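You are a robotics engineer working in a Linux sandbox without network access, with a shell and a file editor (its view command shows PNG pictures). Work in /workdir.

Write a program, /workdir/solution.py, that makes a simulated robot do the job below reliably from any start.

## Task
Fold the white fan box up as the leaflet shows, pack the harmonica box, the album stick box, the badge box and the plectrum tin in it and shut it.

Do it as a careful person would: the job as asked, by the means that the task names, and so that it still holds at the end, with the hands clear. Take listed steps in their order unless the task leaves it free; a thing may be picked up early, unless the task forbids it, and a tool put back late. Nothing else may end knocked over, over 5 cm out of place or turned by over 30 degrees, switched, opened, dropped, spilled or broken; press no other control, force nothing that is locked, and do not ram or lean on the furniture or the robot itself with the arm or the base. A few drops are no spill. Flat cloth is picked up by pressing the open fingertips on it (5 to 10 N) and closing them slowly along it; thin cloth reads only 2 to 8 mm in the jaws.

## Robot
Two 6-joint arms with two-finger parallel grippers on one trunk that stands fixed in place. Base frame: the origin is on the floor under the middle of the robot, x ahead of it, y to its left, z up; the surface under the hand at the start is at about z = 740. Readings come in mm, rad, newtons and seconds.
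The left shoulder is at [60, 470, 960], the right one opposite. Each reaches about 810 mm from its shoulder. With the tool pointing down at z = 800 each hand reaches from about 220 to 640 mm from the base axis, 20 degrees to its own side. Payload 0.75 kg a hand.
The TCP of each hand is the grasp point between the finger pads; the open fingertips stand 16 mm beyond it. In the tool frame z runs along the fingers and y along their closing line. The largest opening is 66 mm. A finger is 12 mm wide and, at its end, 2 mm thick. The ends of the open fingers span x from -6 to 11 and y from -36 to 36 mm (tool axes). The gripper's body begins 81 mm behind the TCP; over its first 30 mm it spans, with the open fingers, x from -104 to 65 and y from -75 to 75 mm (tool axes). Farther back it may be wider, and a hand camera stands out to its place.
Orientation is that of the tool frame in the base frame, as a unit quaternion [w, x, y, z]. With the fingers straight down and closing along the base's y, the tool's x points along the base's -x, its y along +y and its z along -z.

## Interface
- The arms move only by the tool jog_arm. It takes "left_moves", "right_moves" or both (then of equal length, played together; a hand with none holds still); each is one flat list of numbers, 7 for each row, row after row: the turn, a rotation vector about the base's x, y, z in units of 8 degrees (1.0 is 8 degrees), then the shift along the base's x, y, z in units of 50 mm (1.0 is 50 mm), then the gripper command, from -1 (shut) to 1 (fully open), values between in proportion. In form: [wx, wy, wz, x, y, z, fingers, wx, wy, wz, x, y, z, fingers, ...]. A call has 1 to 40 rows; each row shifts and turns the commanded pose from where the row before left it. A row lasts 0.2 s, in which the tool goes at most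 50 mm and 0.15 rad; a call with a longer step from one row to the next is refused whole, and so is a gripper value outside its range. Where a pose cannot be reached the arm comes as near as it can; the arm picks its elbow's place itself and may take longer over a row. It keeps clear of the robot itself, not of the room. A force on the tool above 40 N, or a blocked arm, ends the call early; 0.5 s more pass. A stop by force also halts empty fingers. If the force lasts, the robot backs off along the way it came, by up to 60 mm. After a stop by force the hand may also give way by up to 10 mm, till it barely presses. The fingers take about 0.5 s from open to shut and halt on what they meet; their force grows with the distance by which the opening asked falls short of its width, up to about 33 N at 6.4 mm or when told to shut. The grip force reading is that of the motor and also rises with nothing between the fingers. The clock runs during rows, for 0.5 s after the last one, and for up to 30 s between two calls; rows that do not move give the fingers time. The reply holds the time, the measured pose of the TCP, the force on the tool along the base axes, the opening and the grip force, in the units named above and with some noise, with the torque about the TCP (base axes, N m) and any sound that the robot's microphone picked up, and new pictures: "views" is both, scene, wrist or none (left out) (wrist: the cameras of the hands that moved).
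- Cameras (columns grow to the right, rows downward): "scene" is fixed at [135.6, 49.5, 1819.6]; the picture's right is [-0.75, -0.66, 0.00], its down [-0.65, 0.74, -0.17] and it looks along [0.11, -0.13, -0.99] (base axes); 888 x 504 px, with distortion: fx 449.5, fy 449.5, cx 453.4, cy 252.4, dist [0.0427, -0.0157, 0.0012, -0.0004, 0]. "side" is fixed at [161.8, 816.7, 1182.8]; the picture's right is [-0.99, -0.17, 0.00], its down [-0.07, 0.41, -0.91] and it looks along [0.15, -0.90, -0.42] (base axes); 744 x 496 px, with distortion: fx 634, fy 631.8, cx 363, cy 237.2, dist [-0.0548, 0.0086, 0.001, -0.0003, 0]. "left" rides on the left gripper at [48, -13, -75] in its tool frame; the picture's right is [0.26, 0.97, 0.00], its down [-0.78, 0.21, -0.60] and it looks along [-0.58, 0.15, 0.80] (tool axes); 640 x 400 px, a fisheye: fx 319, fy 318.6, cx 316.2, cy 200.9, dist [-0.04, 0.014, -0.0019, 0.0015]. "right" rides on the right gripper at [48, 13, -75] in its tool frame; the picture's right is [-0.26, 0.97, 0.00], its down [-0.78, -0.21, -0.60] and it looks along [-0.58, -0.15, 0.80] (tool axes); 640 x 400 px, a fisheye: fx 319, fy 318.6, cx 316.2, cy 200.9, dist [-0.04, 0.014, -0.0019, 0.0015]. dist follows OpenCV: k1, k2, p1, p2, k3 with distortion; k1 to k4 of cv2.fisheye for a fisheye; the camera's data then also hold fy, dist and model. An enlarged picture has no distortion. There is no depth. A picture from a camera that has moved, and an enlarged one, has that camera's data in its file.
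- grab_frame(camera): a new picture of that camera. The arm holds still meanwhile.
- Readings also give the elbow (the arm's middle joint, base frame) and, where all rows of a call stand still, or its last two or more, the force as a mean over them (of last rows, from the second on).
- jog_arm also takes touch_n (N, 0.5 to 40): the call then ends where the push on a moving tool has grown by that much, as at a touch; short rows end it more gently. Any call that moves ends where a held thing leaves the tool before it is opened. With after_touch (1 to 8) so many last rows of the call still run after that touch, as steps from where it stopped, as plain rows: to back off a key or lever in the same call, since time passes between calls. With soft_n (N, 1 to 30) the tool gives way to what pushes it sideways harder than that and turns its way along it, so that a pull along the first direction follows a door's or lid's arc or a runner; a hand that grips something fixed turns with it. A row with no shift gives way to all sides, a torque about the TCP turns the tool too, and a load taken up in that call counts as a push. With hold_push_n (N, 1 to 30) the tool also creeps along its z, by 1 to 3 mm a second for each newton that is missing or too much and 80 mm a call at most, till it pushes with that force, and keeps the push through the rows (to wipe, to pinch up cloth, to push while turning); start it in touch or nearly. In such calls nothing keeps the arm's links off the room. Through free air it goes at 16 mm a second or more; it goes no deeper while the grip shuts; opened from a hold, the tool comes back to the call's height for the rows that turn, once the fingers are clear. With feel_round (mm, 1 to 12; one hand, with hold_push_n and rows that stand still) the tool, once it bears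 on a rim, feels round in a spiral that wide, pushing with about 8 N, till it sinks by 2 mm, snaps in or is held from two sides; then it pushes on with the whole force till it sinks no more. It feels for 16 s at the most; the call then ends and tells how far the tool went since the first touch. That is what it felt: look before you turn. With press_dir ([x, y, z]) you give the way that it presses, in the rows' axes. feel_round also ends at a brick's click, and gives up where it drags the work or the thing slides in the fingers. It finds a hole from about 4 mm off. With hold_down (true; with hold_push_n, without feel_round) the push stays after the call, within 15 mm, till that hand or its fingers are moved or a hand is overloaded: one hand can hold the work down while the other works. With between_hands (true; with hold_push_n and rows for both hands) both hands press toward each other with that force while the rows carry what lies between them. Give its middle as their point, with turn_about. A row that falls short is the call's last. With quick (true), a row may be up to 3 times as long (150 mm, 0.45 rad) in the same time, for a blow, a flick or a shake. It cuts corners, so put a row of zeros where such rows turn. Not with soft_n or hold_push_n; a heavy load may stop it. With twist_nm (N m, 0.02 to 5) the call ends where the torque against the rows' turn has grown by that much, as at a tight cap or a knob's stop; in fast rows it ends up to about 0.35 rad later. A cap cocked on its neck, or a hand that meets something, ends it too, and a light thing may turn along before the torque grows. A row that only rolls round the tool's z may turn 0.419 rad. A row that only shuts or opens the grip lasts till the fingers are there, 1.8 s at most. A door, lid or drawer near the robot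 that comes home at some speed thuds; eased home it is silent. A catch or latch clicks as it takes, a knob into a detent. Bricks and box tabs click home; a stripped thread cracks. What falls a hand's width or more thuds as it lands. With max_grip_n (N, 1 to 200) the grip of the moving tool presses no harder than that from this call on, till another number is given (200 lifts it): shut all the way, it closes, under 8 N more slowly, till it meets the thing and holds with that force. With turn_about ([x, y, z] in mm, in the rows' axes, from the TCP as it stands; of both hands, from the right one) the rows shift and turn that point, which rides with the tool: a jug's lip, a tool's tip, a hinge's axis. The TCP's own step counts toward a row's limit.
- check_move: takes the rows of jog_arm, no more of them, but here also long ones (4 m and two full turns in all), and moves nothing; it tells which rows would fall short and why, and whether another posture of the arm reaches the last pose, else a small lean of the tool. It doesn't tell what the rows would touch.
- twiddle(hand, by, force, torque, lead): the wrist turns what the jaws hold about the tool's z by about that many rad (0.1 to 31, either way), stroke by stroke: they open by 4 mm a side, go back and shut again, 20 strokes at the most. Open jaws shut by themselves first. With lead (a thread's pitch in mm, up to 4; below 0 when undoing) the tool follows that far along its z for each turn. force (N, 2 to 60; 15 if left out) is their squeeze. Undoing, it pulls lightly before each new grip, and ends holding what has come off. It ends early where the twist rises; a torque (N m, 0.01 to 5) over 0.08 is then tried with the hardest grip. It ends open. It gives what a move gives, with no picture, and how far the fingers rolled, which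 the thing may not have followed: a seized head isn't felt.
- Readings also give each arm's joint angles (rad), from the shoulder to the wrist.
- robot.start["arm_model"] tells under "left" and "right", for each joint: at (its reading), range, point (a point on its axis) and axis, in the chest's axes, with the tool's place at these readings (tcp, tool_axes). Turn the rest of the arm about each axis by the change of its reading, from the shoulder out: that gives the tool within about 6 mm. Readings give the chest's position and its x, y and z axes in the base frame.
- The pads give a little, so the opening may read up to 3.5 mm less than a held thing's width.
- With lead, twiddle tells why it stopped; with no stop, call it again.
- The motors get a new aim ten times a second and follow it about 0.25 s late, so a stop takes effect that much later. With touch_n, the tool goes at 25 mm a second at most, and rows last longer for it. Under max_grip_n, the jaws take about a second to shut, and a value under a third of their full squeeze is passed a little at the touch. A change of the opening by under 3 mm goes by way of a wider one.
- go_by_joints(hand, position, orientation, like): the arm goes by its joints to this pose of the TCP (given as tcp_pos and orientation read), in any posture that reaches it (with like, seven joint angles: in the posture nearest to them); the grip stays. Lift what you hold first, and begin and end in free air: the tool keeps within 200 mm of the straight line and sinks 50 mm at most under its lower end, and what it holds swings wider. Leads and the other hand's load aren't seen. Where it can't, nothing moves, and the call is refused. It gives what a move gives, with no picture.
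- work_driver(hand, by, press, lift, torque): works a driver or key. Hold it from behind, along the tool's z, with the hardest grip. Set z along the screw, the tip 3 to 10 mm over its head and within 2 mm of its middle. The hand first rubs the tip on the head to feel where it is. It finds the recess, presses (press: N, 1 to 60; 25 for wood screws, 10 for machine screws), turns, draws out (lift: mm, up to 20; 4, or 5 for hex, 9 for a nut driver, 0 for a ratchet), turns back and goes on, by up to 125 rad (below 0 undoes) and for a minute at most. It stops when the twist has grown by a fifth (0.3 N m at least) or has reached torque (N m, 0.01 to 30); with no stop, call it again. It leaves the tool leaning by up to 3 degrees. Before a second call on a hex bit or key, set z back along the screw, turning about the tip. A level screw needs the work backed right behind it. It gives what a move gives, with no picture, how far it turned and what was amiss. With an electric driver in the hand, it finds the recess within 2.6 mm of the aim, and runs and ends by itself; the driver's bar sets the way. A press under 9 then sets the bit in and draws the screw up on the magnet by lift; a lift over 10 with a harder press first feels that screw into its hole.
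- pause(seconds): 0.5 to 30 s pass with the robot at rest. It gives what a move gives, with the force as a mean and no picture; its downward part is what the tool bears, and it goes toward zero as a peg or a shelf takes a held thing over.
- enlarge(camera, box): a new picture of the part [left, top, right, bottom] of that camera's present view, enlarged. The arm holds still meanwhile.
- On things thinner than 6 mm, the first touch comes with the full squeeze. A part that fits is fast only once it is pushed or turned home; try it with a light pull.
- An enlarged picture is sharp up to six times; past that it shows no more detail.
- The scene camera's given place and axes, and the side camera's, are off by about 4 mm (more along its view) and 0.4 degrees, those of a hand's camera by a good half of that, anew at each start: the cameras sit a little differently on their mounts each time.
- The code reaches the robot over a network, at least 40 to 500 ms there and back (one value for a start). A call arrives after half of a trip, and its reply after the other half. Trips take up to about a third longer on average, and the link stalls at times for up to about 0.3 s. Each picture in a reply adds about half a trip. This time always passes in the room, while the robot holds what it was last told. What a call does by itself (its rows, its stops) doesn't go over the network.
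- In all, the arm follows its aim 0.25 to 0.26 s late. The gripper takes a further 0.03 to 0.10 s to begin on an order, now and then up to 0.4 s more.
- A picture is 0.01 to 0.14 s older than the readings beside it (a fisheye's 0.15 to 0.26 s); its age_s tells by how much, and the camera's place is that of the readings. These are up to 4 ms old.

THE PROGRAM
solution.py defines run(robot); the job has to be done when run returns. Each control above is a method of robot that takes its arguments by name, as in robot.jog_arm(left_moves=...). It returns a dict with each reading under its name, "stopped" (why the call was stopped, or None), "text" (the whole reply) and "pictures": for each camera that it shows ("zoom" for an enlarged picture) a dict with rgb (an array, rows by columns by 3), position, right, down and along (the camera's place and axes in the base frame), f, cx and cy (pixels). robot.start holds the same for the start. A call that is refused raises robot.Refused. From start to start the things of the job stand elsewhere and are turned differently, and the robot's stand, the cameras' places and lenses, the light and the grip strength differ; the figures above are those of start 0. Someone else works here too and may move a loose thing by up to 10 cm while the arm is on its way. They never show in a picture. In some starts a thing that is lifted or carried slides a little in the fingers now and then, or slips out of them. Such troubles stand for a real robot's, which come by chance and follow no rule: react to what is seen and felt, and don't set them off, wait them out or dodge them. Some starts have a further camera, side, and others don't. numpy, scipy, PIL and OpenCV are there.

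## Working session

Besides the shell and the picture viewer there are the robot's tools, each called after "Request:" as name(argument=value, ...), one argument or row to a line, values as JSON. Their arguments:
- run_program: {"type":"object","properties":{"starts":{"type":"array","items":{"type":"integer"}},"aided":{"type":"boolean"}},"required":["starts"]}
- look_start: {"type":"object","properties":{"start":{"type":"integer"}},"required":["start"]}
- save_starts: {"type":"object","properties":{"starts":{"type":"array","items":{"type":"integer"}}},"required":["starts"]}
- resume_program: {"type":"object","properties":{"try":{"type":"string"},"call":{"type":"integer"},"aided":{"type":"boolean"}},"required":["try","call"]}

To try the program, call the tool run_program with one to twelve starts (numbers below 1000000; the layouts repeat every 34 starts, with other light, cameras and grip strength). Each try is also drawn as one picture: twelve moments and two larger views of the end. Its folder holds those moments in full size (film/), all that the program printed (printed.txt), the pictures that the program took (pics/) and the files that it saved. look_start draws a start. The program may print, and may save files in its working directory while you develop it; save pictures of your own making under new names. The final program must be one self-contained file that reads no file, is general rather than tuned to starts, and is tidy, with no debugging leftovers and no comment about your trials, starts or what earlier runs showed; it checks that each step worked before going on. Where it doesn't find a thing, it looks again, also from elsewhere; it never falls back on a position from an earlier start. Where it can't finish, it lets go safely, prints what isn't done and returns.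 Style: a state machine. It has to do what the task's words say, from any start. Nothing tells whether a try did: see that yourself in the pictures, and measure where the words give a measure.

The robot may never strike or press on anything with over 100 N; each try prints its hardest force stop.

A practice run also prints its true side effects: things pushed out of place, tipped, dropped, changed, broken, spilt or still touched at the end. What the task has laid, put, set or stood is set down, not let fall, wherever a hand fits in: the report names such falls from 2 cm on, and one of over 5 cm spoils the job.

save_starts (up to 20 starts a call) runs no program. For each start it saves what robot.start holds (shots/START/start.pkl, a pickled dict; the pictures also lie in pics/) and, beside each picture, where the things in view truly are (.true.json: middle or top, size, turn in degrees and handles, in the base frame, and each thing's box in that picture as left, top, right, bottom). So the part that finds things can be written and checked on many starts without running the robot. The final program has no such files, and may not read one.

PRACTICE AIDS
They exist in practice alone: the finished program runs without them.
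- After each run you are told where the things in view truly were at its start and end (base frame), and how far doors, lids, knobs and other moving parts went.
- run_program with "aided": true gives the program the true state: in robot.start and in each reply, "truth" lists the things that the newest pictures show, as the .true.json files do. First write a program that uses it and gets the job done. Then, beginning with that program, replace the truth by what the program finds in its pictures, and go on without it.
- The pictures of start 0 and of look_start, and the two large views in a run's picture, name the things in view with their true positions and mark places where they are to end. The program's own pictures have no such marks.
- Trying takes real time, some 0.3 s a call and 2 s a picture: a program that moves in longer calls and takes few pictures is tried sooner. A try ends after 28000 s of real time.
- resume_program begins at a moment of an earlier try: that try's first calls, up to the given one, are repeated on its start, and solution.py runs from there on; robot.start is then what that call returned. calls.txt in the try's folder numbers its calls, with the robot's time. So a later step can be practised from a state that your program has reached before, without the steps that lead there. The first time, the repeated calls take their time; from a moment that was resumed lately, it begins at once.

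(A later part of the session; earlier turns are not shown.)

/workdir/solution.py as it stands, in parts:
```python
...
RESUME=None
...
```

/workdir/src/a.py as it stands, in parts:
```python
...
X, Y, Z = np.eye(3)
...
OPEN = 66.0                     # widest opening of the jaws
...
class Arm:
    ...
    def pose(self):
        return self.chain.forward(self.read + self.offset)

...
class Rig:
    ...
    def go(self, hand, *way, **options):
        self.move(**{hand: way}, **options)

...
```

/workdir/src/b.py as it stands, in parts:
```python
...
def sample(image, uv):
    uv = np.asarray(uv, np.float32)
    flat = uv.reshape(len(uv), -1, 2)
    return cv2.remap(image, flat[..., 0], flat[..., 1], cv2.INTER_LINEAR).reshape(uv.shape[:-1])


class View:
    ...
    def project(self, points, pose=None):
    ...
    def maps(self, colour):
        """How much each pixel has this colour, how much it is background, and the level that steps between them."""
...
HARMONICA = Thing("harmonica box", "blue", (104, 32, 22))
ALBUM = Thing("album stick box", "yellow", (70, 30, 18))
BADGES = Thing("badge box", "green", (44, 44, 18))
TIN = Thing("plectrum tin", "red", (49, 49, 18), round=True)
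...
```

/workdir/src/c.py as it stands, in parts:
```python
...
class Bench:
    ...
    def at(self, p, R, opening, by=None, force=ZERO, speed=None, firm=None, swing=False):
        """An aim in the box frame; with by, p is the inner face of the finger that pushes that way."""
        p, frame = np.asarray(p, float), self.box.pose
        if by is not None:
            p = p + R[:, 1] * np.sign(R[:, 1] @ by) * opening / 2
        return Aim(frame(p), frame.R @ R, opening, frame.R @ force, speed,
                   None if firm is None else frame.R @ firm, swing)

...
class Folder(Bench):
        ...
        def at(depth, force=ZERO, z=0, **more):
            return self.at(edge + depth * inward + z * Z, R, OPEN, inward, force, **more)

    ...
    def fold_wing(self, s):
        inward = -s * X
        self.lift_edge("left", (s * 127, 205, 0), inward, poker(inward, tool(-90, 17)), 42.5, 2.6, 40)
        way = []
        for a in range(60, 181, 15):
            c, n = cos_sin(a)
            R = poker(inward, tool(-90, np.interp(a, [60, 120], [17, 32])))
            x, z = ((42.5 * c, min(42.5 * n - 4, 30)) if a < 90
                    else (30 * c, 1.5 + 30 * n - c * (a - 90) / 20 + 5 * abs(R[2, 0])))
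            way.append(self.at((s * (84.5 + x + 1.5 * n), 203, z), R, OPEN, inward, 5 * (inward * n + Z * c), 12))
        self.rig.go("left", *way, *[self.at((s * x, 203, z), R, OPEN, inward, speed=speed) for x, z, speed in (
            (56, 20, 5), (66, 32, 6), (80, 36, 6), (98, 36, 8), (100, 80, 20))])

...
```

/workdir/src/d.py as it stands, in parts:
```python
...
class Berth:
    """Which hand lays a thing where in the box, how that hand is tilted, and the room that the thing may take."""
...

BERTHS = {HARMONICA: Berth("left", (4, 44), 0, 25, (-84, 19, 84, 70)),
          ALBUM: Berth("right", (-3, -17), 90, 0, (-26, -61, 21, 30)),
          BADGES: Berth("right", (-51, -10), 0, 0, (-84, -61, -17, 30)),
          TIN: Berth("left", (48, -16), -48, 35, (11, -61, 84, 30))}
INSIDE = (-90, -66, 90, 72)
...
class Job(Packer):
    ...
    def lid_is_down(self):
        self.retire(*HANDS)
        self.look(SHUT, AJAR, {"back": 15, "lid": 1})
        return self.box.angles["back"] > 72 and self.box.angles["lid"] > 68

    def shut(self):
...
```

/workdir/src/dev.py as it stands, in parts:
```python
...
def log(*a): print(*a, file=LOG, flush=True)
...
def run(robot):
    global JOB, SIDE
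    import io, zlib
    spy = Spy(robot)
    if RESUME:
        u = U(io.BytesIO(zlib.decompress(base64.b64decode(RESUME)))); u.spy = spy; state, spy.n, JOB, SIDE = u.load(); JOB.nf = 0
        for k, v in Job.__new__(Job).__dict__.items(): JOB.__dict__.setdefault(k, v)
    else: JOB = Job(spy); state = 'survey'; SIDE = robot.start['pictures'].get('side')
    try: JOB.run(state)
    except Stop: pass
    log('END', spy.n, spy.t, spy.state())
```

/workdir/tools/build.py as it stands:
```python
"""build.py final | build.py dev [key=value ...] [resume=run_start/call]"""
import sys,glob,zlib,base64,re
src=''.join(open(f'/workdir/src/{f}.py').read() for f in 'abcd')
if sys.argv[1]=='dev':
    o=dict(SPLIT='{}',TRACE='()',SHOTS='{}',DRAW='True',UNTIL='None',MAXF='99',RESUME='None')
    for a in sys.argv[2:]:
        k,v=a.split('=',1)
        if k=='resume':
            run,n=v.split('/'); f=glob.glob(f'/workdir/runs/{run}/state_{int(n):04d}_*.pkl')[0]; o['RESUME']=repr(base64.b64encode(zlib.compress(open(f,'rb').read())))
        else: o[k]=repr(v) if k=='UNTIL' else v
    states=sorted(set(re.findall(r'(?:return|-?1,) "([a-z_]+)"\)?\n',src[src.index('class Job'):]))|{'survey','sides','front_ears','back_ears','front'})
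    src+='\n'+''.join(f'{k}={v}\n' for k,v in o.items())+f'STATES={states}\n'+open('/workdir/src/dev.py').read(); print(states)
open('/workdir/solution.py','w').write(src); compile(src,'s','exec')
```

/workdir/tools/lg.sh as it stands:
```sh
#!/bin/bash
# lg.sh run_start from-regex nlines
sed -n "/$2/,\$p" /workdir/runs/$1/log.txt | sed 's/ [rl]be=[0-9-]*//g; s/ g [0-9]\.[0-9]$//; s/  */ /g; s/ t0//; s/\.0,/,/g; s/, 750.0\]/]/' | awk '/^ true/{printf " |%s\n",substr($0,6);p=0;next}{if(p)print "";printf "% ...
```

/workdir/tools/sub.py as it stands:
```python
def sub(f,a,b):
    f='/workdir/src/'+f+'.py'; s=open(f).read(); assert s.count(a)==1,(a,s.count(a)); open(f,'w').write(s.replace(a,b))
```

View /tmp/s.png

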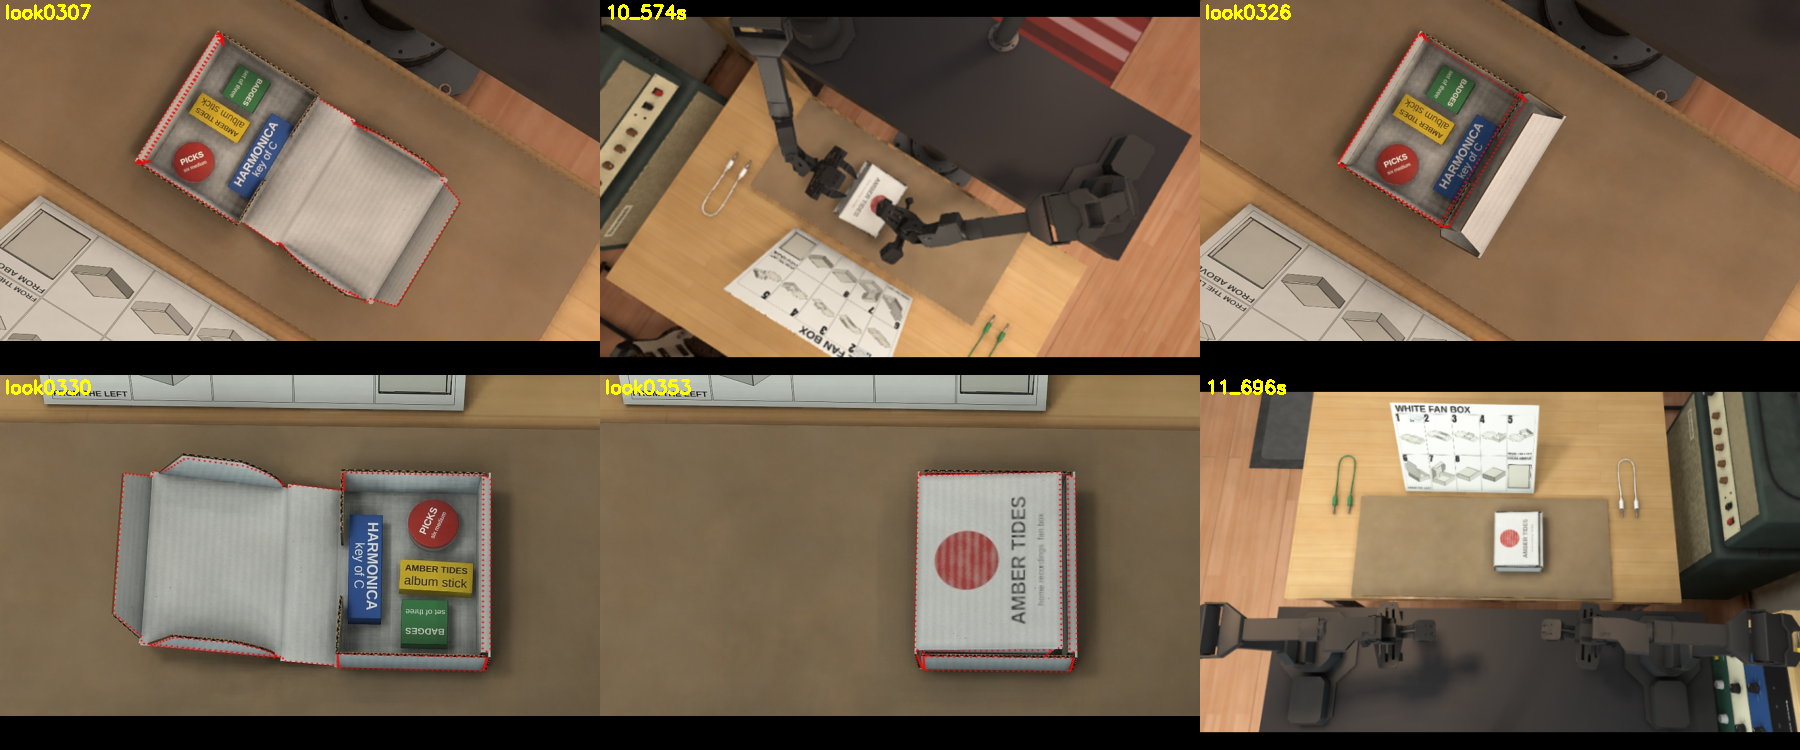

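```bash
cd /workdir
cat > tools/berths.py <<'E'
import re,sys,glob,numpy as np
for d in sorted(sum((glob.glob(f'runs/{r}_start*') for r in sys.argv[1:]),[])):
    L=open(d+'/log.txt').read().splitlines()
    i=[k for k,l in enumerate(L) if l.startswith('=== shut')]
    if not i: continue
    i=i[0]; 
    j=max(k for k in range(i) if ' look ' in L[k])
    m=re.search(r'true \[(.*?)\] (\S+)',L[j+1]); b=np.array(eval(m[1]))[:2]; a=np.radians(float(m[2]))
    e=re.search(r'look \[(.*?)\] (\S+)',L[j]); eb=np.array(e[1].split(),float); ea=np.radians(float(e[2]))
    R=lambda a:np.array([[np.cos(a),np.sin(a)],[-np.sin(a),np.cos(a)]])
    out=[]
    for l in L[j:i]:
        m=re.search(r'find (\w).*? \d+ \[(.*?)\] yaw (\S+).*true \[(.*?)\] (\S+)',l)
        if m: out.append(f"{m[1]} {(R(a)@(np.array(eval(m[4]))[:2]-b)).round().astype(int)}/{(R(ea)@(np.array(m[2].split(),float)[:2]-eb)).round().astype(int)}")
    print(d[5:],*out[-4:])
E
python3 tools/berths.py 062 064; for d in runs/064_start* runs/062_start*; do echo -n "$d: "; grep -E 'shut_lid:.* l ' $d/log.txt | head -7 | tail -5 | sed -E 's/.*err (\[[^]]*\]).*/\1/' | tr '\n' ' '; echo; done
```

```text
062_start1 h [ 5 44]/[ 5 46] a [ -2 -22]/[ -1 -20] b [-48 -14]/[-47 -12] p [ 49 -19]/[ 49 -17]
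062_start21 h [ 3 43]/[ 3 43] a [ -3 -20]/[ -3 -19] b [-48 -13]/[-48 -12] p [ 52 -19]/[ 51 -17]
062_start22 h [ 4 42]/[ 3 43] a [ -5 -22]/[ -5 -21] b [-50 -12]/[-50 -11] p [ 47 -15]/[ 46 -13]
062_start23 h [ 9 47]/[ 9 49] a [ -2 -20]/[ -2 -18] b [-50 -14]/[-50 -12] p [ 51 -23]/[ 50 -21]
062_start25 h [ 4 45]/[ 4 46] a [ -3 -20]/[ -3 -20] b [-50 -11]/[-50 -11] p [ 52 -21]/[ 52 -19]
062_start29 h [ 5 41]/[ 5 42] a [ -1 -20]/[  0 -20] b [-50 -10]/[-50 -10] p [ 56 -20]/[ 56 -20]
062_start8 h [ 8 47]/[ 8 47] a [ -5 -21]/[ -3 -20] b [-53 -11]/[-53 -11] p [ 43 -19]/[ 44 -18]
064_start1 h [ 4 42]/[ 4 44] a [ -2 -22]/[ -2 -19] b [-51 -16]/[-51 -13] p [ 54 -21]/[ 53 -19]
064_start10 h [ 8 48]/[ 8 49] a [ -4 -20]/[ -5 -19] b [-51 -12]/[-52 -10] p [ 58 -18]/[ 57 -16]
064_start13 h [ 6 45]/[ 6 47] a [ -3 -22]/[ -3 -20] b [-50 -13]/[-50 -11] p [ 52 -19]/[ 53 -17]
064_start18 h [ 3 43]/[ 3 44] a [ -4 -21]/[ -3 -20] b [-49 -14]/[-48 -13] p [ 54 -23]/[ 54 -21]
064_start20 h [ 3 42]/[ 3 43] a [ -2 -19]/[ -1 -19] b [-49 -13]/[-48 -12] p [ 49 -20]/[ 49 -19]
064_start24 h [ 8 44]/[ 8 45] a [ -2 -21]/[ -3 -20] b [-51 -12]/[-51 -11] p [ 52 -20]/[ 51 -20]
064_start28 h [ 4 45]/[ 5 46] a [ -3 -23]/[ -2 -22] b [-49 -13]/[-48 -12] p [ 51 -20]/[ 51 -19]
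064_start30 h [ 3 43]/[ 3 45] a [ -3 -18]/[ -4 -17] b [-51 -13]/[-51 -11] p [ 55 -23]/[ 55 -21]
064_start32 h [ 7 47]/[ 7 48] a [ -4 -20]/[ -3 -19] b [-53 -10]/[-53  -9] p [ 55 -19]/[ 55 -18]
064_start5 h [ 4 44]/[ 4 46] a [ -6 -20]/[ -6 -19] b [-50 -12]/[-50 -11] p [ 49 -19]/[ 49 -17]
064_start6 h [ 9 45]/[ 8 46] a [ -4 -20]/[ -5 -18] b [-50 -13]/[-51 -11] p [ 49 -18]/[ 48 -17]
runs/064_start1: [-0.2 -0.9 -0.5] [-3.5 -1.2 -2.5] [-2.5 -1.5 -1.1] [-2.4 -1.5 -1.5] [-2.6 -1.1 -5.9] 
runs/064_start10: [0.5 1.9 2. ] [0.2 1.5 5.4] [ 0.7 -0.9  9.9] [ 0.9 -2.3 10.1] [-2.1  1.1  1.1] 
runs/064_start13: [ 1.8  3.4 -3.9] [-3.9  0.7 -3.4] [-2.8  1.2 -2.2] [-2.7 -0.3 -2.3] [-3.1 -0.3 -3.8] 
runs/064_start17: 
runs/064_start18: [ 2.4  1.8 -1.1] [ 0.3  0.9 -1.6] [0.5 1.3 0.4] [ 0.2 -0.4 -0.5] [-1.3 -0.4 -3.8] 
runs/064_start20: [ 1.3  2.3 -2.2] [-3.2  1.1 -2.9] [-2.7  0.4 -0.2] [-2.4 -0.2 -2.5] [-2.   1.1 -3.5] 
runs/064_start24: [ 2.1  2.8 -0.8] [-0.3  1.7 -1.3] [-0.   1.9 -0.1] [-0.3  0.9 -0.5] [-3.9  0.1 -3.7] 
runs/064_start28: [ 1.6  2.  -3.1] [-5.4 -1.1 -2.7] [-4.7 -0.9 -1.6] [-4.5 -1.8 -2.6] [-2.7 -0.8 -5.3] 
runs/064_start30: [-0.   0.6 -1. ] [-3.2 -0.6 -0.2] [-3.  -1.   0.7] [-3.1 -1.6  0.1] [-3.4 -1.3 -2.9] 
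runs/064_start32: [ 1.5  2.7 -2.2] [-4.  -0.  -3.1] [-3.   0.4 -0.3] [-3.  -0.5 -0.8] [-1.9  0.2 -4.5] 
runs/064_start5: [ 2.6  1.1 -0.7] [-2.1 -1.1  0. ] [-2.  -1.8  2.6] [-1.8 -3.   1.2] [-4.  -1.4 -2.4] 
runs/064_start6: [ 2.7  3.6 -2.8] [-2.6  0.7 -2.1] [-1.5 -0.   0.5] [-1.7 -0.4 -0.6] [-1.3 -0.  -3. ] 
runs/062_start1: [ 1.3 -0.2  0.4] [-1.1 -0.6 -0.4] [-0.7 -0.8  0.8] [-0.9 -1.3  0.2] [-0.8 -0.3 -3.6] 
runs/062_start10: 
runs/062_start13: 
runs/062_start21: [ 2.2  1.5 -1.6] [-3.8 -0.5 -2.6] [-2.6 -1.4 -0.3] [-2.7 -0.9 -1.1] [-2.1  0.9 -3.9] 
runs/062_start22: [ 0.3  1.2 -0.9] [-1.4  1.3 -1.1] [-1.1  1.   0.4] [-1.5  0.7 -0.8] [-3.7  1.  -5.1] 
runs/062_start23: [ 2.1  1.7 -2.6] [-3.3  0.2 -2.9] [-3.3 -1.1  0.1] [-3.  -1.1 -2.3] [-2.4 -0.3 -5.4] 
runs/062_start25: [ 2.2  2.1 -2.3] [-0.5  0.7 -1.7] [-0.6  0.9 -0.5] [-0.6  0.  -2.3] [-2.1  0.6 -4.1] 
runs/062_start28: 
runs/062_start29: [ 5.1  5.2 -2.8] [-2.3  0.1 -1.7] [-2.5 -1.3  0.8] [-2.1 -1.5 -0.5] [-0.6  0.3 -3.8] 
runs/062_start30: 
runs/062_start5: 
runs/062_start8: [ 4.6  1.5 -2.4] [ 0.3  1.7 -4.1] [ 1.1  2.2 -2.4] [ 0.8  1.7 -3.3] [ 0.6  2.6 -7.5] 
```

```bash
cd /workdir; for s in 10 28 13 5; do echo "== $s"; grep -oE '(l|r)lw=[0-9]+|^=== [a-z]+' runs/064_start$s/log.txt | uniq | sed -n '/wings/,$p' | tr '\n' ' ' | cut -c1-500; echo; done; tools/lg.sh 064_start10 '=== wings' 42 170; for d in runs/064_start* runs/062_start*; do echo -n "$d: "; grep -oE 'rlw=[0-9]+' $d/log.txt | tail -1 | tr '\n' ' '; grep -oE 'llw=[0-9]+' $d/log.txt | tail -1; done
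```

```text
== 10
=== wings rlw=85 llw=86 rlw=85 llw=86 === back llw=86 === pack llw=86 === pack llw=86 === pack llw=86 === pack llw=86 === pack llw=86 === shut llw=86 === shut llw=86 

== 28
=== wings rlw=84 llw=88 rlw=84 llw=88 === back llw=88 === pack llw=88 === pack llw=88 === pack llw=88 === pack llw=88 === pack llw=88 === shut llw=88 === shut llw=88 === shut llw=88 === shut llw=88 === shut llw=88 

== 13
=== wings rlw=85 llw=88 rlw=85 llw=88 === back llw=88 === pack llw=88 === pack llw=88 === pack llw=88 === pack llw=88 === pack llw=88 === pack llw=88 === shut llw=88 

== 5
=== wings llw=87 rlw=86 llw=87 rlw=86 llw=87 rlw=86 llw=87 === back llw=87 === pack llw=87 === pack llw=87 === pack llw=87 === pack llw=87 === pack llw=87 === pack llw=87 === shut llw=87 llw=88 

=== wings [154] 310s
[155] 312s retire:881 l [-77.3 112. 129.1] err [ 0.7 2. -0.9] F [ 0. 0.8 -2.3] w 44.7
[157] 315s retire:881 r [ -2.7 -65.3 129.1] err [-2.4 2.9 -0.9] F [ 0.3 -0.6 -1.3] w 60.3
[159] look [412.1 -78.3] -0.8 209/0.70 209/0.70 cpu 0.2 | [409, -75] -1.0 lfe=90 ls=89 wt=83 fw=90 iw=96
[160] 322s hold:912 r [ 2.1 137. 13.8] err [ 2.1 -3. -1.7] F [-3.2 -2.6 0.4] w 50.1
[161] 323s hold:913 r [ 3. 139.5 7.8] err [ 3. -0.5 1.3] F [ 6.4 5.4 26.5] w 49.8
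[162] look [411.9 -78.2] -0.9 183/0.78 183/0.78 cpu 0.2 | [409, -75] -1.0 rs=89 ls=89
[163] 326s bring:936 r [ -5.2 134.2 7.8] err [0.4 0. 1.2] F [ 4.6 4.2 28.1] w 49.6
[164] look [406.6 -82.4] -0.1 181/0.78 183/0.79 cpu 0.2 | [404, -79] 0.0 rs=89 ls=89
[165] 331s lift_edge:989 l [102. 201.9 34. ] err [-0.6 1. -0.1] F [ 1.2 -0.2 1.4] w 66.0
[165] 331s lift_edge:989 r [ 1.8 137.8 7.7] err [ 0.2 -0.7 1.2] F [-1.2 2.8 30.3] w 49.6
[166] 332s touch_edge:971 l [103.9 197.5 14.9] err [ 0.3 1.8 -0.6] F [-5.3 3.3 0.5] w 66.0
[167] 334s touch_edge:972 l [ 96.9 197.1 10.2] err [ 1.3 1.4 -0.2] F [14.3 -2.8 10.8] w 66.0
[168] 335s lift_edge:994 l [102. 196.7 13.5] err [ 0. -0.2 -1.5] F [-5.4 3.2 1. ] w 65.7
[169] 336s touch_edge:971 l [104. 196. 14.3] err [ 0.4 0.3 -1.1] F [-5.7 2.6 0.9] w 65.7
[170] 338s touch_edge:972 l [ 96.1 197.5 10.3] err [ 0.5 1.9 -0.1] F [10.2 -0.2 8.3] w 66.3
[171] 340s lift_edge:998 l [ 84.1 197.6 39. ] err [-2.3 0.6 1.3] F [12.9 -0.7 0.3] w 66.3
[172] 345s fold_wing:1158 l [ 66.5 199.3 88.6] err [-2.2 -0.4 -1.2] F [ 0. -0.9 -1.1] w 65.8
[173] 347s retire:881 l [ 67.8 199.1 127.1] err [-0.8 -0.6 -2.9] F [-0.7 0.1 -1.3] w 65.8
[175] look [407.3 -83.8] 0.5 w+=85 184/0.81 184/0.81 cpu 0.2 | [404, -81, 751.0] 1.0 rlw=85 rs=89 ls=89
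 white share {('wing', 1): 0} 0.0
 white share {('wing', 1): 55} 0.0
[176] 351s bring:936 r [ -9. 140.7 7.9] err [-0.1 -0.5 1.4] F [ 3.1 2.1 25.6] w 49.4
[177] look [397.5 -81.5] 0.4 172/0.75 174/0.76 cpu 0.2 | [395, -78] 1.0 rlw=85 rs=89 ls=89
[178] 355s lift_edge:989 l [-104.7 200.4 33.9] err [-2.2 -0.5 -0.2] F [-0.5 0.6 1.5] w 65.8
[178] 355s lift_edge:989 r [ 0.1 138.5 7.8] err [-0.5 -0.4 1.3] F [ 5.4 0.9 31.8] w 49.4
[179] 356s touch_edge:971 l [-104.4 196.4 16.3] err [-0.7 0.7 0.9] F [-0.4 2.1 1.2] w 65.8
[180] 358s touch_edge:972 l [-97.5 193.9 11. ] err [-1.8 -1.8 0.6] F [-11.3 0.4 -0.7] w 66.0
[181] 359s lift_edge:994 l [-100.2 192.4 15. ] err [ 2.3 -1.5 -0.7] F [ 0.9 -2.3 -2. ] w 65.9
[182] 360s touch_edge:971 l [-101.9 194.9 14.5] err [ 1.8 -0.8 -1. ] F [ 2.4 -2.2 -2.1] w 65.9
[183] 362s touch_edge:972 l [-97.5 195.4 11.3] err [-1.8 -0.2 0.8] F [-9. 1.5 0. ] w 65.7
[184] 364s lift_edge:998 l [-86.2 195.2 39.5] err [ 1.1 -0. 0.9] F [-7.9 0.4 -0.3] w 65.7
[185] 369s fold_wing:1158 l [-69.5 199.3 89.9] err [-0.8 -0.4 0. ] F [-1.1 0.2 -2. ] w 66.0
[186] 370s retire:881 l [-71.9 199.9 128.9] err [-3.2 0.2 -1.1] F [-1. 0.5 -1.7] w 66.0
[188] look [395.7 -81.6] 0.1 w-=85 181/0.79 181/0.79 cpu 0.2 | [393, -78] 0.0 rlw=85 llw=86 rs=89 ls=89
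 white share {('wing', -1): 0} 0.0
 white share {('wing', -1): 55} 0.0
[189] 375s bring:936 r [ 8.7 144.8 7.8] err [-1.6 -0.3 1.2] F [ 2.6 4. 26. ] w 50.0
[190] look [401.9 -75.1] -0.5 163/0.68 166/0.70 cpu 0.2 | [399, -72] 0.0 rlw=85 llw=86 rs=89 ls=89
=== back [190] 375s
[191] 378s retire:881 r [ -1.2 139.4 126.6] err [-4. 0.8 -3.4] F [ 0.8 0.2 -2. ] w 49.9
[193] look [401.9 -75.4] -0.4 189/0.62 188/0.61 cpu 0.2 | [399, -72, 751.0] 0.0 llw=86 lfe=90 ls=89 wt=83 fw=90 iw=96 rfe=90
runs/064_start1: rlw=86 llw=88
runs/064_start10: rlw=85 llw=86
runs/064_start13: rlw=85 llw=88
runs/064_start17: runs/064_start18: rlw=85 llw=88
runs/064_start20: rlw=85 llw=88
runs/064_start24: rlw=86 llw=88
runs/064_start28: rlw=84 llw=88
runs/064_start30: rlw=84 llw=88
runs/064_start32: rlw=86 llw=88
runs/064_start5: rlw=86 llw=88
runs/064_start6: rlw=86 llw=88
runs/062_start1: rlw=86 llw=88
runs/062_start10: runs/062_start13: rlw=85 llw=1
runs/062_start21: rlw=86 llw=88
runs/062_start22: rlw=85 llw=88
runs/062_start23: rlw=85 llw=88
runs/062_start25: rlw=84 llw=88
runs/062_start28: rlw=84 llw=88
runs/062_start29: rlw=86 llw=88
runs/062_start30: runs/062_start5: llw=1
runs/062_start8: rlw=85 llw=88
```

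```bash
cd /workdir; cat > /tmp/e.py <<'E'
exec(open('tools/sub.py').read())
sub('d','''Berth("left", (4, 44), 0, 25, (-84, 19, 84, 70)),
          ALBUM: Berth("right", (-3, -17), 90, 0, (-26, -61, 21, 30)),
          BADGES: Berth("right", (-51, -10), 0, 0, (-84, -61, -17, 30)),
          TIN: Berth("left", (48, -16), -48, 35, (11, -61, 84, 30))}''','''Berth("left", (4, 45), 0, 25, (-81, 22, 81, 70)),
          ALBUM: Berth("right", (-4, -13), 90, 0, (-27, -54, 20, 30)),
          BADGES: Berth("right", (-52, -9), 0, 0, (-81, -54, -18, 30)),
          TIN: Berth("left", (46, -12), -48, 35, (10, -54, 81, 30))}''')
sub('c','''            way.append(self.at((s * (84.5 + x + 1.5 * n), 203, z), R, OPEN, inward, 5 * (inward * n + Z * c), 12))
        self.rig.go("left", *way, *[''','''            way.append(self.at((s * (84.5 + x + 1.5 * n), 203, z), R, OPEN, inward, 5 * (inward * n + Z * c), 12))
        self.rig.go("left", *way, self.at((s * 54, 203, z - 2), R, OPEN, inward, -16 * Z), rest=2)
        self.rig.go("left", *[''')
sub('d','''        return self.box.angles["back"] > 72 and self.box.angles["lid"] > 68
''','''        inside = self.view.project(self.box.pose([(x, y, 20) for x in range(-80, 81, 4) for y in range(-55, 60, 4)]))
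        showing = sum(sample(self.view.maps(thing.colour)[0], inside).mean() for thing in (HARMONICA, ALBUM, BADGES))
        return showing < 0.05 and self.box.angles["back"] > 72 and self.box.angles["lid"] > 68
''')
E
python3 /tmp/e.py; cat tools/load.py; ls runs/064_start10/pics | tail -8; ls runs/064_start10/pics | grep -c side
```

```text
"""offline: load(run, n) -> job ; view(run, job, n, cam)"""
import sys,glob,json,os,numpy as np,cv2
os.makedirs('/tmp/off',exist_ok=True); os.chdir('/tmp/off')
src=''.join(open(f'/workdir/src/{f}.py').read() for f in 'abcd')+'\nSPLIT={};TRACE=();SHOTS={};DRAW=False;UNTIL=None;MAXF=9;RESUME=None;STATES=[]\n'+open('/workdir/src/dev.py').read()
exec(src)
def load(run,n):
    u=U(open(glob.glob(f'/workdir/runs/{run}/state_{n:04d}_*.pkl')[0],'rb')); u.spy=type('S',(),dict(all={},n=0))(); return u.load()[2]
def pic(run,name):
    f=glob.glob(f'/workdir/runs/{run}/pics/{name}.png')[0]; d=json.load(open(f[:-4]+'.json')); d['rgb']=cv2.imread(f)[:,:,::-1].copy(); return d
349_zoom.json
349_zoom.png
364_zoom.json
364_zoom.png
369_zoom.json
369_zoom.png
376_zoom.json
376_zoom.png
2
```

```bash
cd /workdir; tools/lg.sh 064_start17 '=== roll' 48 150 | cut -c1-170
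```

```text
=== roll [143] 235s
[144] 241s roll_front:1073 r [ 5.5 -165.9 54.9] err [-0.5 -0.4 -0.1] F [-2.2 -1. 1.1] w 42.8
[145] 245s roll_front:1074 r [ 7.5 -49.8 51.4] err [1.5 1.2 4.9] F [-2. -2.9 5.3] w 53.6
[146] 249s clamp_side:1057 l [109.1 28.1 19.6] err [ 0. 0.1 -0.6] F [-3.7 3.2 0.8] w 55.8
[147] 253s clamp_side:1059 l [93.5 30.8 10. ] err [1.8 2.8 1.9] F [ 3.3 -3.1 7.2] w 15.3
[148] 257s unclamp_side:1063 l [104.2 28.5 93. ] err [ 0.3 0.5 -0. ] F [ 0.1 0. -1.2] w 62.1
[149] 261s clamp_side:1057 l [-112.6 26.7 18.5] err [-3.6 -1.3 -1.8] F [-0.3 0.7 0.9] w 55.7
[150] 264s clamp_side:1059 l [-97.5 28.9 8.8] err [-5.8 0.9 0.8] F [-5.1 6.6 16.1] w 14.5
[151] look [400.7 -73.2] 0.5 s-=88 s+=86 fe+=88 fe-=88 be+=47 be-=44 front=89 top=68 inner=8 208/0.83 208/0.83 cpu 0.3 | [399, -71] 0.0 wt=70 iw=5 ls=
[152] 267s roll_front:1081 l [-92.3 23.4 8.8] err [-5.4 0.6 0.7] F [-5.8 5.3 15. ] w 14.1
[152] 267s roll_front:1081 r [ 5.7 -53.4 21. ] err [-0.3 0.6 1. ] F [-0.5 -0.4 1.7] w 43.9
[153] 269s roll_front:1087 r [ 3.1 -58. 1.5] err [-2.9 0. -3.5] F [2. 2.8 5.8] w 32.5
 STOP stopped in row 2 (right hand): the held thing left the tool; the commanded pose is now the measured one []
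[157] 274s pinch_foot:1105 r [ 2.9 -64.7 2.8] err [-3.1 3.8 -2.2] F [ 3.9 7.2 -2.8] w 23.3 g 29.3
[158] 278s seat_tabs:1113 r [ -5.6 -73.9 1.2] err [-11.6 -6.4 -16.8] F [1.9 2.2 5.3] w 22.3 g 33.2
[159] 282s pinch_foot:1105 r [ 4.8 -67.3 2.8] err [-1.2 1.2 -2.2] F [ 4.8 4.2 -2.8] w 22.7 g 28.4
[160] 286s seat_tabs:1113 r [ -3.5 -74.7 1.2] err [ -9.5 -7.2 -16.8] F [1.9 1.4 6.3] w 22.6 g 27.8
[161] 290s pinch_foot:1105 r [ 4.7 -68. 1.9] err [-1.3 0.5 -3.1] F [ 3.8 4.7 -0.5] w 23.0 g 28.9
[162] 294s seat_tabs:1113 r [ -3.1 -75.2 1.2] err [ -9.1 -7.7 -16.8] F [0.8 1.4 8.6] w 23.0 g 27.6
[163] 297s pinch_foot:1105 r [ 6.2 -67.9 2.4] err [ 0.2 0.6 -2.6] F [ 4.8 5.7 -2.1] w 23.6 g 27.7
[164] 301s seat_tabs:1113 r [ -3.3 -76.2 1.4] err [ -9.3 -8.7 -16.6] F [2.3 0.8 6.1] w 22.6 g 32.7
[165] 305s unclamp_side:1063 l [-103.4 28.9 92.8] err [ 0.5 0.9 -0.2] F [-0.1 -0.3 -1.5] w 61.7
[166] 306s retire:881 l [-104.3 28.8 129.2] err [-0.3 0.8 -0.8] F [-0.1 0.1 -2.4] w 61.7
[168] 311s free_front:1134 r [ 3.1 -69.1 86.6] err [-2.9 -1.6 -3.4] F [-0.1 0.2 -2.6] w 59.6
[169] 312s retire:881 r [ 1.5 -69.2 126.4] err [-4.5 -1.7 -3.6] F [-0.7 -0.8 -3.3] w 59.6
 heard: thud
[172] look [400.7 -73.2] 0.5 s-=88 s+=86 fe+=88 fe-=88 be+=47 be-=44 front=89 top=68 inner=8 0/0.00 0/0.00 0/0.00 0/0.00 0/0.00 7/0.02 0/0.00 8/0.02 c
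FAULT the box is not to be seen
[173] 315s retire:881 l [-317.9 307.7 210.6] err [ 0.1 1.7 -0.4] F [ 0.7 -0.7 0.7] w 61.7
[175] 317s retire:881 r [-321.9 -155.5 210.9] err [ 0.1 -1.5 -0.1] F [1.2 2.4 0.9] w 59.6
=== clear [176] 318s
[178] look [400.7 -73.2] 0.5 s-=88 s+=86 fe+=88 fe-=88 be+=47 be-=44 front=89 top=68 inner=8 0/0.00 0/0.00 0/0.00 0/0.00 0/0.00 7/0.02 0/0.00 8/0.02 c
FAULT the box is not to be seen
[179] 320s retire:881 l [-318. 308.1 210.4] err [-0. 2.1 -0.6] F [ 0.3 -2. -0.1] w 61.7
[181] 322s retire:881 r [-323.1 -156.1 210.7] err [-1. -2.1 -0.3] F [ 0.5 1.2 -0.5] w 59.6
=== clear [182] 322s
[184] look [400.7 -73.2] 0.5 s-=88 s+=86 fe+=88 fe-=88 be+=47 be-=44 front=89 top=68 inner=8 0/0.00 0/0.00 0/0.00 0/0.00 0/0.00 7/0.02 0/0.00 8/0.02 c
FAULT the box is not to be seen
[185] 324s retire:881 l [-318.1 308.4 210.4] err [-0.1 2.4 -0.6] F [-0.3 -1.2 0. ] w 61.7
[187] 326s retire:881 r [-323.2 -156.3 210.6] err [-1.1 -2.3 -0.4] F [-0.2 0.4 -0.4] w 59.6
=== clear [188] 327s
[190] look [400.7 -73.2] 0.5 s-=88 s+=86 fe+=88 fe-=88 be+=47 be-=44 front=89 top=68 inner=8 0/0.00 0/0.00 0/0.00 0/0.00 0/0.00 7/0.02 0/0.00 8/0.02 c
FAULT the box is not to be seen
[191] 328s retire:881 l [-318.1 308.6 210.4] err [-0.1 2.6 -0.6] F [-0.2 -0.6 -0.7] w 61.7
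[193] 330s retire:881 r [-323.3 -156.5 210.6] err [-1.3 -2.5 -0.4] F [-0.3 0.3 -0.7] w 59.6
=== clear [194] 331s
[196] look [400.7 -73.2] 0.5 s-=88 s+=86 fe+=88 fe-=88 be+=47 be-=44 front=89 top=68 inner=8 0/0.00 0/0.00 0/0.00 0/0.00 0/0.00 9/0.03 0/0.00 8/0.02 c
FAULT the box is not to be seen
```

```bash
cd /workdir; ls runs/064_start17/pics | grep side; python3 tools/build.py dev MAXF=2 SPLIT="{'shut_lid':1}" SHOTS="{'shut_lid':('side',(0,20,60),130)}" resume=064_start10/306
```

```text
000_side.json
000_side.png
['back', 'back_ears', 'calibrate', 'clear', 'front', 'front_ears', 'lock', 'pack', 'plan', 'roll', 'shut', 'sides', 'survey', 'tuck', 'wings']
```

Request:
resume_program(
  try="064_start10",
  call=306,
  aided=true,
)

```text
start 10: the program ran to its end; ended at 631 s after 111 calls; force stops 0; side effects: none; picture: runs/065_start10/film.png
truly, at the start (base frame, mm): white fan box middle [412.0, -79.0, 750.0], turned 0.0 degrees; harmonica box middle [516.0, 343.0, 760.0], turned 159.0 degrees; white fan box inside top [412.0, -77.0, 752.0], turned 0.0 degrees; album stick box middle [450.0, -363.0, 758.0], turned 125.0 degrees; badge box middle [258.0, -253.0, 758.0], turned 36.0 degrees; plectrum tin middle [316.0, 269.0, 758.0], turned 77.0 degrees; white fan box wall top middle [412.0, -205.0, 750.0], turned to -0.0 degrees (shut 90.0, open 0.0); white fan box front wall middle [412.0, -176.0, 750.0], turned to -0.0 degrees (shut 90.0, open 0.0); white fan box inner wall middle [412.0, -233.0, 750.0], turned to -0.0 degrees (shut 90.0, open 0.0); white fan box left front ear middle [297.0, -176.0, 750.0], turned to -0.0 degrees (shut 90.0, open 0.0); white fan box left side middle [297.0, -79.0, 750.0], turned to 0.0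 degrees (shut 90.0, open 0.0); white fan box right front ear middle [526.0, -176.0, 750.0], turned to -0.0 degrees (shut 90.0, open 0.0); white fan box left lid wing middle [308.0, 114.0, 750.0], turned to 0.0 degrees (shut 90.0, open 0.0); white fan box left back ear middle [298.0, 18.0, 750.0], turned to 0.0 degrees (shut 90.0, open 0.0); packing project board middle [397.0, -20.0, 744.0], turned -90.0 degrees; white fan box right side middle [527.0, -79.0, 750.0], turned to 0.0 degrees (shut 90.0, open 0.0)
truly, at the end (base frame, mm): white fan box middle [399.0, -77.0, 750.0], turned 0.0 degrees; harmonica box middle [408.0, -29.0, 763.0], turned -179.0 degrees; white fan box inside top [399.0, -76.0, 752.0], turned 0.0 degrees; album stick box middle [395.0, -98.0, 761.0], turned -90.0 degrees; badge box middle [348.0, -90.0, 761.0], turned 1.0 degrees; plectrum tin middle [458.0, -96.0, 761.0], turned 144.0 degrees; white fan box left front ear middle [339.0, -146.0, 776.0], turned to 89.6 degrees (shut 90.0, open 0.0); white fan box left side middle [310.0, -78.0, 776.0], turned to 89.2 degrees (shut 90.0, open 0.0); white fan box left lid wing middle [314.0, -74.0, 783.0], turned to 87.8 degrees (shut 90.0, open 0.0); white fan box wall top middle [399.0, -146.0, 802.0], turned to 82.9 degrees (shut 90.0, open 0.0); white fan box lid flap middle [399.0, -138.0, 782.0], turned to 87.7 degrees (shut 90.0, open 0.0); white fan box front wall middle [399.0, -149.0, 776.0], turned to 89.5 degrees (shut 90.0, open 0.0); white fan box inner wall middle [399.0, -142.0, 777.0], turned to 96.2 degrees (shut 90.0, open 0.0); white fan box left back ear middle [338.0, -9.0, 776.0], turned to 89.6 degrees (shut 90.0, open 0.0); white fan box lid middle [399.0, -70.0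, 802.0], turned to 92.0 degrees (shut 90.0, open 0.0); white fan box right front ear middle [460.0, -145.0, 776.0], turned to 89.6 degrees (shut 90.0, open 0.0)
truly, parts that move: white fan box wall top turns from 90 (shut) to 0 (open) degrees: -0 at the start, -0 to 98.2 on the way, 82.9 at the end; white fan box front wall turns from 90 (shut) to 0 (open) degrees: -0 at the start, -0 to 101.9 on the way, 89.5 at the end; white fan box inner wall turns from 90 (shut) to 0 (open) degrees: -0 at the start, -0.7 to 108.7 on the way, 96.2 at the end; white fan box left front ear turns from 90 (shut) to 0 (open) degrees: -0 at the start, -0.9 to 139 on the way, 89.6 at the end; white fan box left side turns from 90 (shut) to 0 (open) degrees: 0 at the start, 0 to 90.4 on the way, 89.2 at the end; white fan box right front ear turns from 90 (shut) to 0 (open) degrees: -0 at the start, -0 to 139.9 on the way, 89.6 at the end; white fan box left lid wing turns from 90 (shut) to 0 (open) degrees: 0 at the start, 0 to 89.6 on the way, 87.8 at the end; white fan box left back ear turns from 90 (shut) to 0 (open) degrees: 0 at the start, -0.9 to 172 on the way, 89.6 at the end
The box is folded, packed and shut.
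```

```bash
cd /workdir; grep -E 'true|shut_lid.* l |===|FAULT|look|press_lid' runs/065_start10/log.txt | sed -E 's/lfe=90 |rfe=90 |ls=89 |wt=83 |fw=90 |iw=96 //g' | cut -c1-150 | head -90
```

```text
=== shut [306] 0s
[307] look [402.3 -78.6] -0.0 back=19 flap=29 lid=5 135/0.69 93/0.49 103/0.38 102/0.37 200/0.64 200/0.64 cpu 0.7
      true [400.0, -74.0, 750.0] 0.0 t0 llw=86 lf=47 lbe=92 rfe=90
[308] 560s shut_lid:1221 l [  3.2 307.1  28.3] err [ 3.2  2.1 -1.7] F [-1.1  0.4  1.3] w 0.3 g 24.9
      true [400.0, -74.0, 750.0] 0.0 t0 lf=47 rs=89 rlw=85
[311] 562s shut_lid:1223 l [ -1.6 298.4   8.5] err [-1.6 -1.6  0.5] F [-1.1  0.4  2.3] w 0.3 g 25.1
      true [400.0, -74.0, 750.0] 0.0 t0 lf=47 rs=89 llw=86
[314] 564s shut_lid:1223 l [ -2.6 253.7   8.1] err [-2.6 -1.3  0.1] F [-1.3  0.8  1.2] w 0.3 g 25.5
      true [400.0, -74.0, 750.0] 0.0 t0 lf=47 llw=86 rlw=85 rs=89
[317] 565s shut_lid:1223 l [ -3.3 238.8  39.5] err [-3.3 -0.8  0.8] F [ 0.3  0.9 -1.9] w 0.3 g 25.0
      true [400.0, -74.0, 750.0] 0.0 t0 lf=47 llw=86 rlw=85 rs=89
[320] 567s shut_lid:1224 l [ -4.1 223.3  84.3] err [-4.1  0.8  0.9] F [ 0.   0.3 -2.2] w 0.3 g 25.1
      true [400.0, -74.0, 750.0] 0.0 t0 lf=47 llw=86 rlw=85 rs=89
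[323] 569s shut_lid:1224 l [ -3.3 196.3 119.1] err [-3.3  0.5 -0.4] F [-0.4  0.4 -1.3] w 0.3 g 25.2
      true [400.0, -75.0, 750.0] 0.0 t0 lf=46 l=2 llw=86 rlw=85 rs=89
[326] 570s shut_lid:1224 l [ -4.4 160.1 145.5] err [-4.4  0.5 -0.3] F [-2.2  2.6 -0.6] w 0.3 g 24.9
      true [400.0, -75.0, 750.0] 0.0 t0 lf=46 l=4 llw=86 rlw=85 rs=89
[329] 572s shut_lid:1224 l [ -2.3 129.2 142.9] err [-2.3  1.4 -1.7] F [-1.7  3.6 -0.1] w 0.3 g 25.4
      true [400.0, -75.0, 750.0] 0.0 t0 lf=46 l=6 llw=86 rlw=85 rs=89
[332] 574s shut_lid:1224 l [ -0.8 100.3 121.4] err [-0.8  3.7 -1.2] F [-2.6  2.7  0.7] w 0.3 g 25.0
      true [400.0, -75.0, 750.0] 0.0 t0 l=7 lf=46 llw=86 rlw=85 bw=74
[335] 575s shut_lid:1224 l [ -0.8  82.8 103.1] err [-0.8  4.2 -1.7] F [-3.3  4.   0.7] w 0.3 g 24.7
      true [400.0, -75.0, 750.0] 0.0 t0 l=6 lf=46 bw=82 llw=86 rlw=85
[338] 576s shut_lid:1224 l [  0.   70.2 103. ] err [0.  2.2 0.6] F [-1.7  2.5  0.4] w 0.3 g 25.0
      true [400.0, -75.0, 750.0] 0.0 t0 l=6 bw=89 lf=46 llw=86 rlw=85
[341] 578s shut_lid:1224 l [  0.1  65.3 102.6] err [0.1 3.4 1. ] F [-3.2  4.8  0.9] w 0.3 g 24.8
      true [400.0, -75.0, 750.0] 0.0 t0 l=9 bw=90 lf=46 llw=86 rlw=85
[344] 579s shut_lid:1224 l [-0.6 66.3 91.7] err [-0.6  4.  -0.2] F [0.3 1.5 1.1] w 30.3 g 0.1
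      true [400.0, -77.0, 751.0] 0.0 t1 l=17 rfe=91 bw=91 lbe=92 rbe=91 llw=86
[347] 580s shut_lid:1224 l [ 0.2 65.5 80.8] err [ 0.2  4.2 -0.1] F [-0.5  2.7  2. ] w 57.7 g 0.0
      true [400.0, -77.0, 752.0] 0.0 t1 l=27 bw=91 rfe=91 lbe=92 rbe=91
[350] 582s shut_lid:1224 l [-0.3 60.8 73.3] err [-0.3  3.6  1.7] F [-2.3  5.3  1.9] w 63.7 g 0.0
      true [400.0, -78.0, 750.0] 0.0 t0 l=36 bw=91 rfe=91 lbe=92 rbe=91
[353] 583s shut_lid:1224 l [-0.2 55.3 69.1] err [-0.2  2.9  2.5] F [-2.9  4.4  1.8] w 63.8 g 0.0
      true [400.0, -78.0, 750.0] 0.0 t0 l=46 bw=91 rfe=91 lbe=92 rbe=91
[356] 585s shut_lid:1224 l [-0.9 51.4 63.4] err [-0.9  2.1  1.6] F [-1.2  3.9  3.5] w 64.1 g 0.2
      true [400.0, -78.0, 750.0] 0.0 t0 l=56 bw=90 rfe=91 lf=46 lbe=92 rbe=91
      true [400.0, -78.0, 750.0] 0.0 t0 l=56 bw=90 lf=46 lbe=92 rbe=91
      true [400.0, -78.0, 750.0] 0.0 t0 l=56 bw=90 lbe=92 rbe=91 lf=46 rfe=90
      true [400.0, -78.0, 750.0] 0.0 t0 l=56 bw=90 lbe=92 lf=46 rbe=91 llw=87 rlw=87 ls=89
      true [400.0, -78.0, 750.0] 0.0 t0 lf=57 l=56 bw=90 lbe=92 rbe=91 llw=87
      true [400.0, -78.0, 750.0] 0.0 t0 lf=64 bw=90 l=58 lbe=92 rbe=91 llw=87
      true [399.0, -77.0, 750.0] 0.0 t0 lf=78 l=60 bw=90 lbe=92 rbe=91 rfe=90
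      true [399.0, -77.0, 750.0] 0.0 t0 lf=90 l=62 bw=89 lbe=92 rbe=91 rfe=90
      true [399.0, -77.0, 750.0] 0.0 t0 lf=108 l=62 bw=89 lbe=92 rbe=91 rfe=90
[383] 599s shut_lid:1229 l [-5.5 47.9 58. ] err [-5.5  0.   0. ] F [-3.7  5.2  4.2] w 63.8 g 0.1
      true [399.0, -77.0, 750.0] 0.0 t0 lf=116 l=67 bw=90 lbe=92 rbe=91 rfe=90
[386] 600s shut_lid:1230 l [-5.3 46.9 54.3] err [-5.3  0.3  1.2] F [-3.7  6.8  4.4] w 63.7 g 0.0
      true [399.0, -77.0, 750.0] 0.0 t0 lf=119 bw=90 l=73 lbe=92 rfe=90
      true [399.0, -77.0, 750.0] 0.0 t0 lf=98 bw=90 l=74 lbe=92 rbe=91 lfe=90
      true [399.0, -77.0, 750.0] 0.0 t0 bw=90 l=74 lf=98 lbe=92 rbe=91 lfe=90
[395] 606s shut_lid:1232 l [-5.3 44.1 50.8] err [-5.3 -0.8  0.9] F [-1.7  4.9  2.9] w 60.8 g 0.0
      true [399.0, -77.0, 750.0] 0.0 t0 bw=90 l=79 lf=97 lbe=92 rbe=91 lfe=90
[398] 607s shut_lid:1233 l [-5.1 44.2 51. ] err [-5.1 -0.7  1.1] F [ 0.5 -0.7  0.1] w 60.8 g 0.1
      true [399.0, -77.0, 750.0] 0.0 t0 bw=90 l=80 lf=96 lbe=92 rbe=91 lfe=90
[401] 609s shut_lid:1233 l [-5.6 53.7 53.6] err [-5.6  0.7 -1.1] F [ 2.9 -4.8 -0.7] w 63.7 g 0.0
      true [399.0, -77.0, 750.0] 0.0 t0 bw=86 l=82 lf=93 lbe=89 rbe=89 lfe=90
[404] 611s shut_lid:1233 l [-5.1 55.1 87.2] err [-5.1  0.1 -1.5] F [ 0.5  0.1 -1.3] w 63.7 g 0.1
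      true [399.0, -77.0, 750.0] 0.0 t0 lf=93 l=82 bw=86 lbe=89 rbe=89
[411] look [400.7 -81.8] -0.3 back=84 flap=90 lid=81 152/0.79 152/0.79 78/0.39 56/0.20 75/0.31 64/0.20 cpu 0.6
      true [399.0, -77.0, 750.0] 0.0 t0 llw=88 lf=93 l=82 lbe=89 rfe=90
[412] 623s press_lid:1238 r [  0.8 -44.1  86.3] err [ 0.8 -2.1 -1.7] F [-0.2 -1.4  0.9] w 64.9 g 0.0
[413] 626s press_lid:1239 r [  1.8 -43.2  54.5] err [ 1.8 -1.2  0.5] F [ 0.7 -0.5  2.3] w 64.9 g 0.1
[414] 628s press_lid:1241 r [  1.  -42.9  78.8] err [ 1.  -0.9 -1.2] F [-1.   0.1 -1.7] w 64.9 g 0.1
[417] look [400.7 -81.7] -0.3 back=85 flap=90 lid=92 139/0.76 139/0.76 80/0.25 71/0.26 79/0.28 68/0.19 cpu 0.7
      true [399.0, -77.0, 750.0] 0.0 t0 llw=88 lf=88 lbe=90 l=92 rfe=90
```

```bash
cd /workdir; cat tools/build.py
```

```text
"""build.py final | build.py dev [key=value ...] [resume=run_start/call]"""
import sys,glob,zlib,base64,re
src=''.join(open(f'/workdir/src/{f}.py').read() for f in 'abcd')
if sys.argv[1]=='dev':
    o=dict(SPLIT='{}',TRACE='()',SHOTS='{}',DRAW='True',UNTIL='None',MAXF='99',RESUME='None')
    for a in sys.argv[2:]:
        k,v=a.split('=',1)
        if k=='resume':
            run,n=v.split('/'); f=glob.glob(f'/workdir/runs/{run}/state_{int(n):04d}_*.pkl')[0]; o['RESUME']=repr(base64.b64encode(zlib.compress(open(f,'rb').read())))
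        else: o[k]=repr(v) if k=='UNTIL' else v
    states=sorted(set(re.findall(r'(?:return|-?1,) "([a-z_]+)"\)?\n',src[src.index('class Job'):]))|{'survey','sides','front_ears','back_ears','front'})
    src+='\n'+''.join(f'{k}={v}\n' for k,v in o.items())+f'STATES={states}\n'+open('/workdir/src/dev.py').read(); print(states)
open('/workdir/solution.py','w').write(src); compile(src,'s','exec')
```

```bash
cd /workdir; python3 - <<'E'
s=open('tools/build.py').read()
s=s.replace("""            run,n=v.split('/'); f=glob.glob(f'/workdir/runs/{run}/state_{int(n):04d}_*.pkl')[0]; o['RESUME']=repr(base64.b64encode(zlib.compress(open(f,'rb').read())))""","""            R={}
            for w in v.split(','):
                run,n=w.split('/'); f=glob.glob(f'/workdir/runs/{run}/state_{int(n):04d}_*.pkl')[0]
                t=int(re.search(rf'=== \\w+ \\[{n}\\] (\\d+)s',open(f'/workdir/runs/{run}/log.txt').read())[1]); R[t]=base64.b64encode(zlib.compress(open(f,'rb').read()))
            o['RESUME']=repr(R)""")
open('tools/build.py','w').write(s)
s=open('src/dev.py').read()
s=s.replace("base64.b64decode(RESUME)","base64.b64decode(RESUME[min(RESUME, key=lambda t: abs(t - robot.start['time_s']))])")
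open('src/dev.py','w').write(s)
E
python3 tools/build.py dev MAXF=1 UNTIL=tuck SPLIT="{'roll_front':1,'pinch_foot':2}" TRACE="('clamp_side','seat_tabs','free_front')" SHOTS="{'roll_front':('side',(0,-40,30),110),'pinch_foot':('side',(0,-40,30),110),'free_front':('side',(0,-40,60),150)}" resume=064_start10/325,064_start17/143
```

```text
['back', 'back_ears', 'calibrate', 'clear', 'front', 'front_ears', 'lock', 'pack', 'plan', 'roll', 'shut', 'sides', 'survey', 'tuck', 'wings']
```

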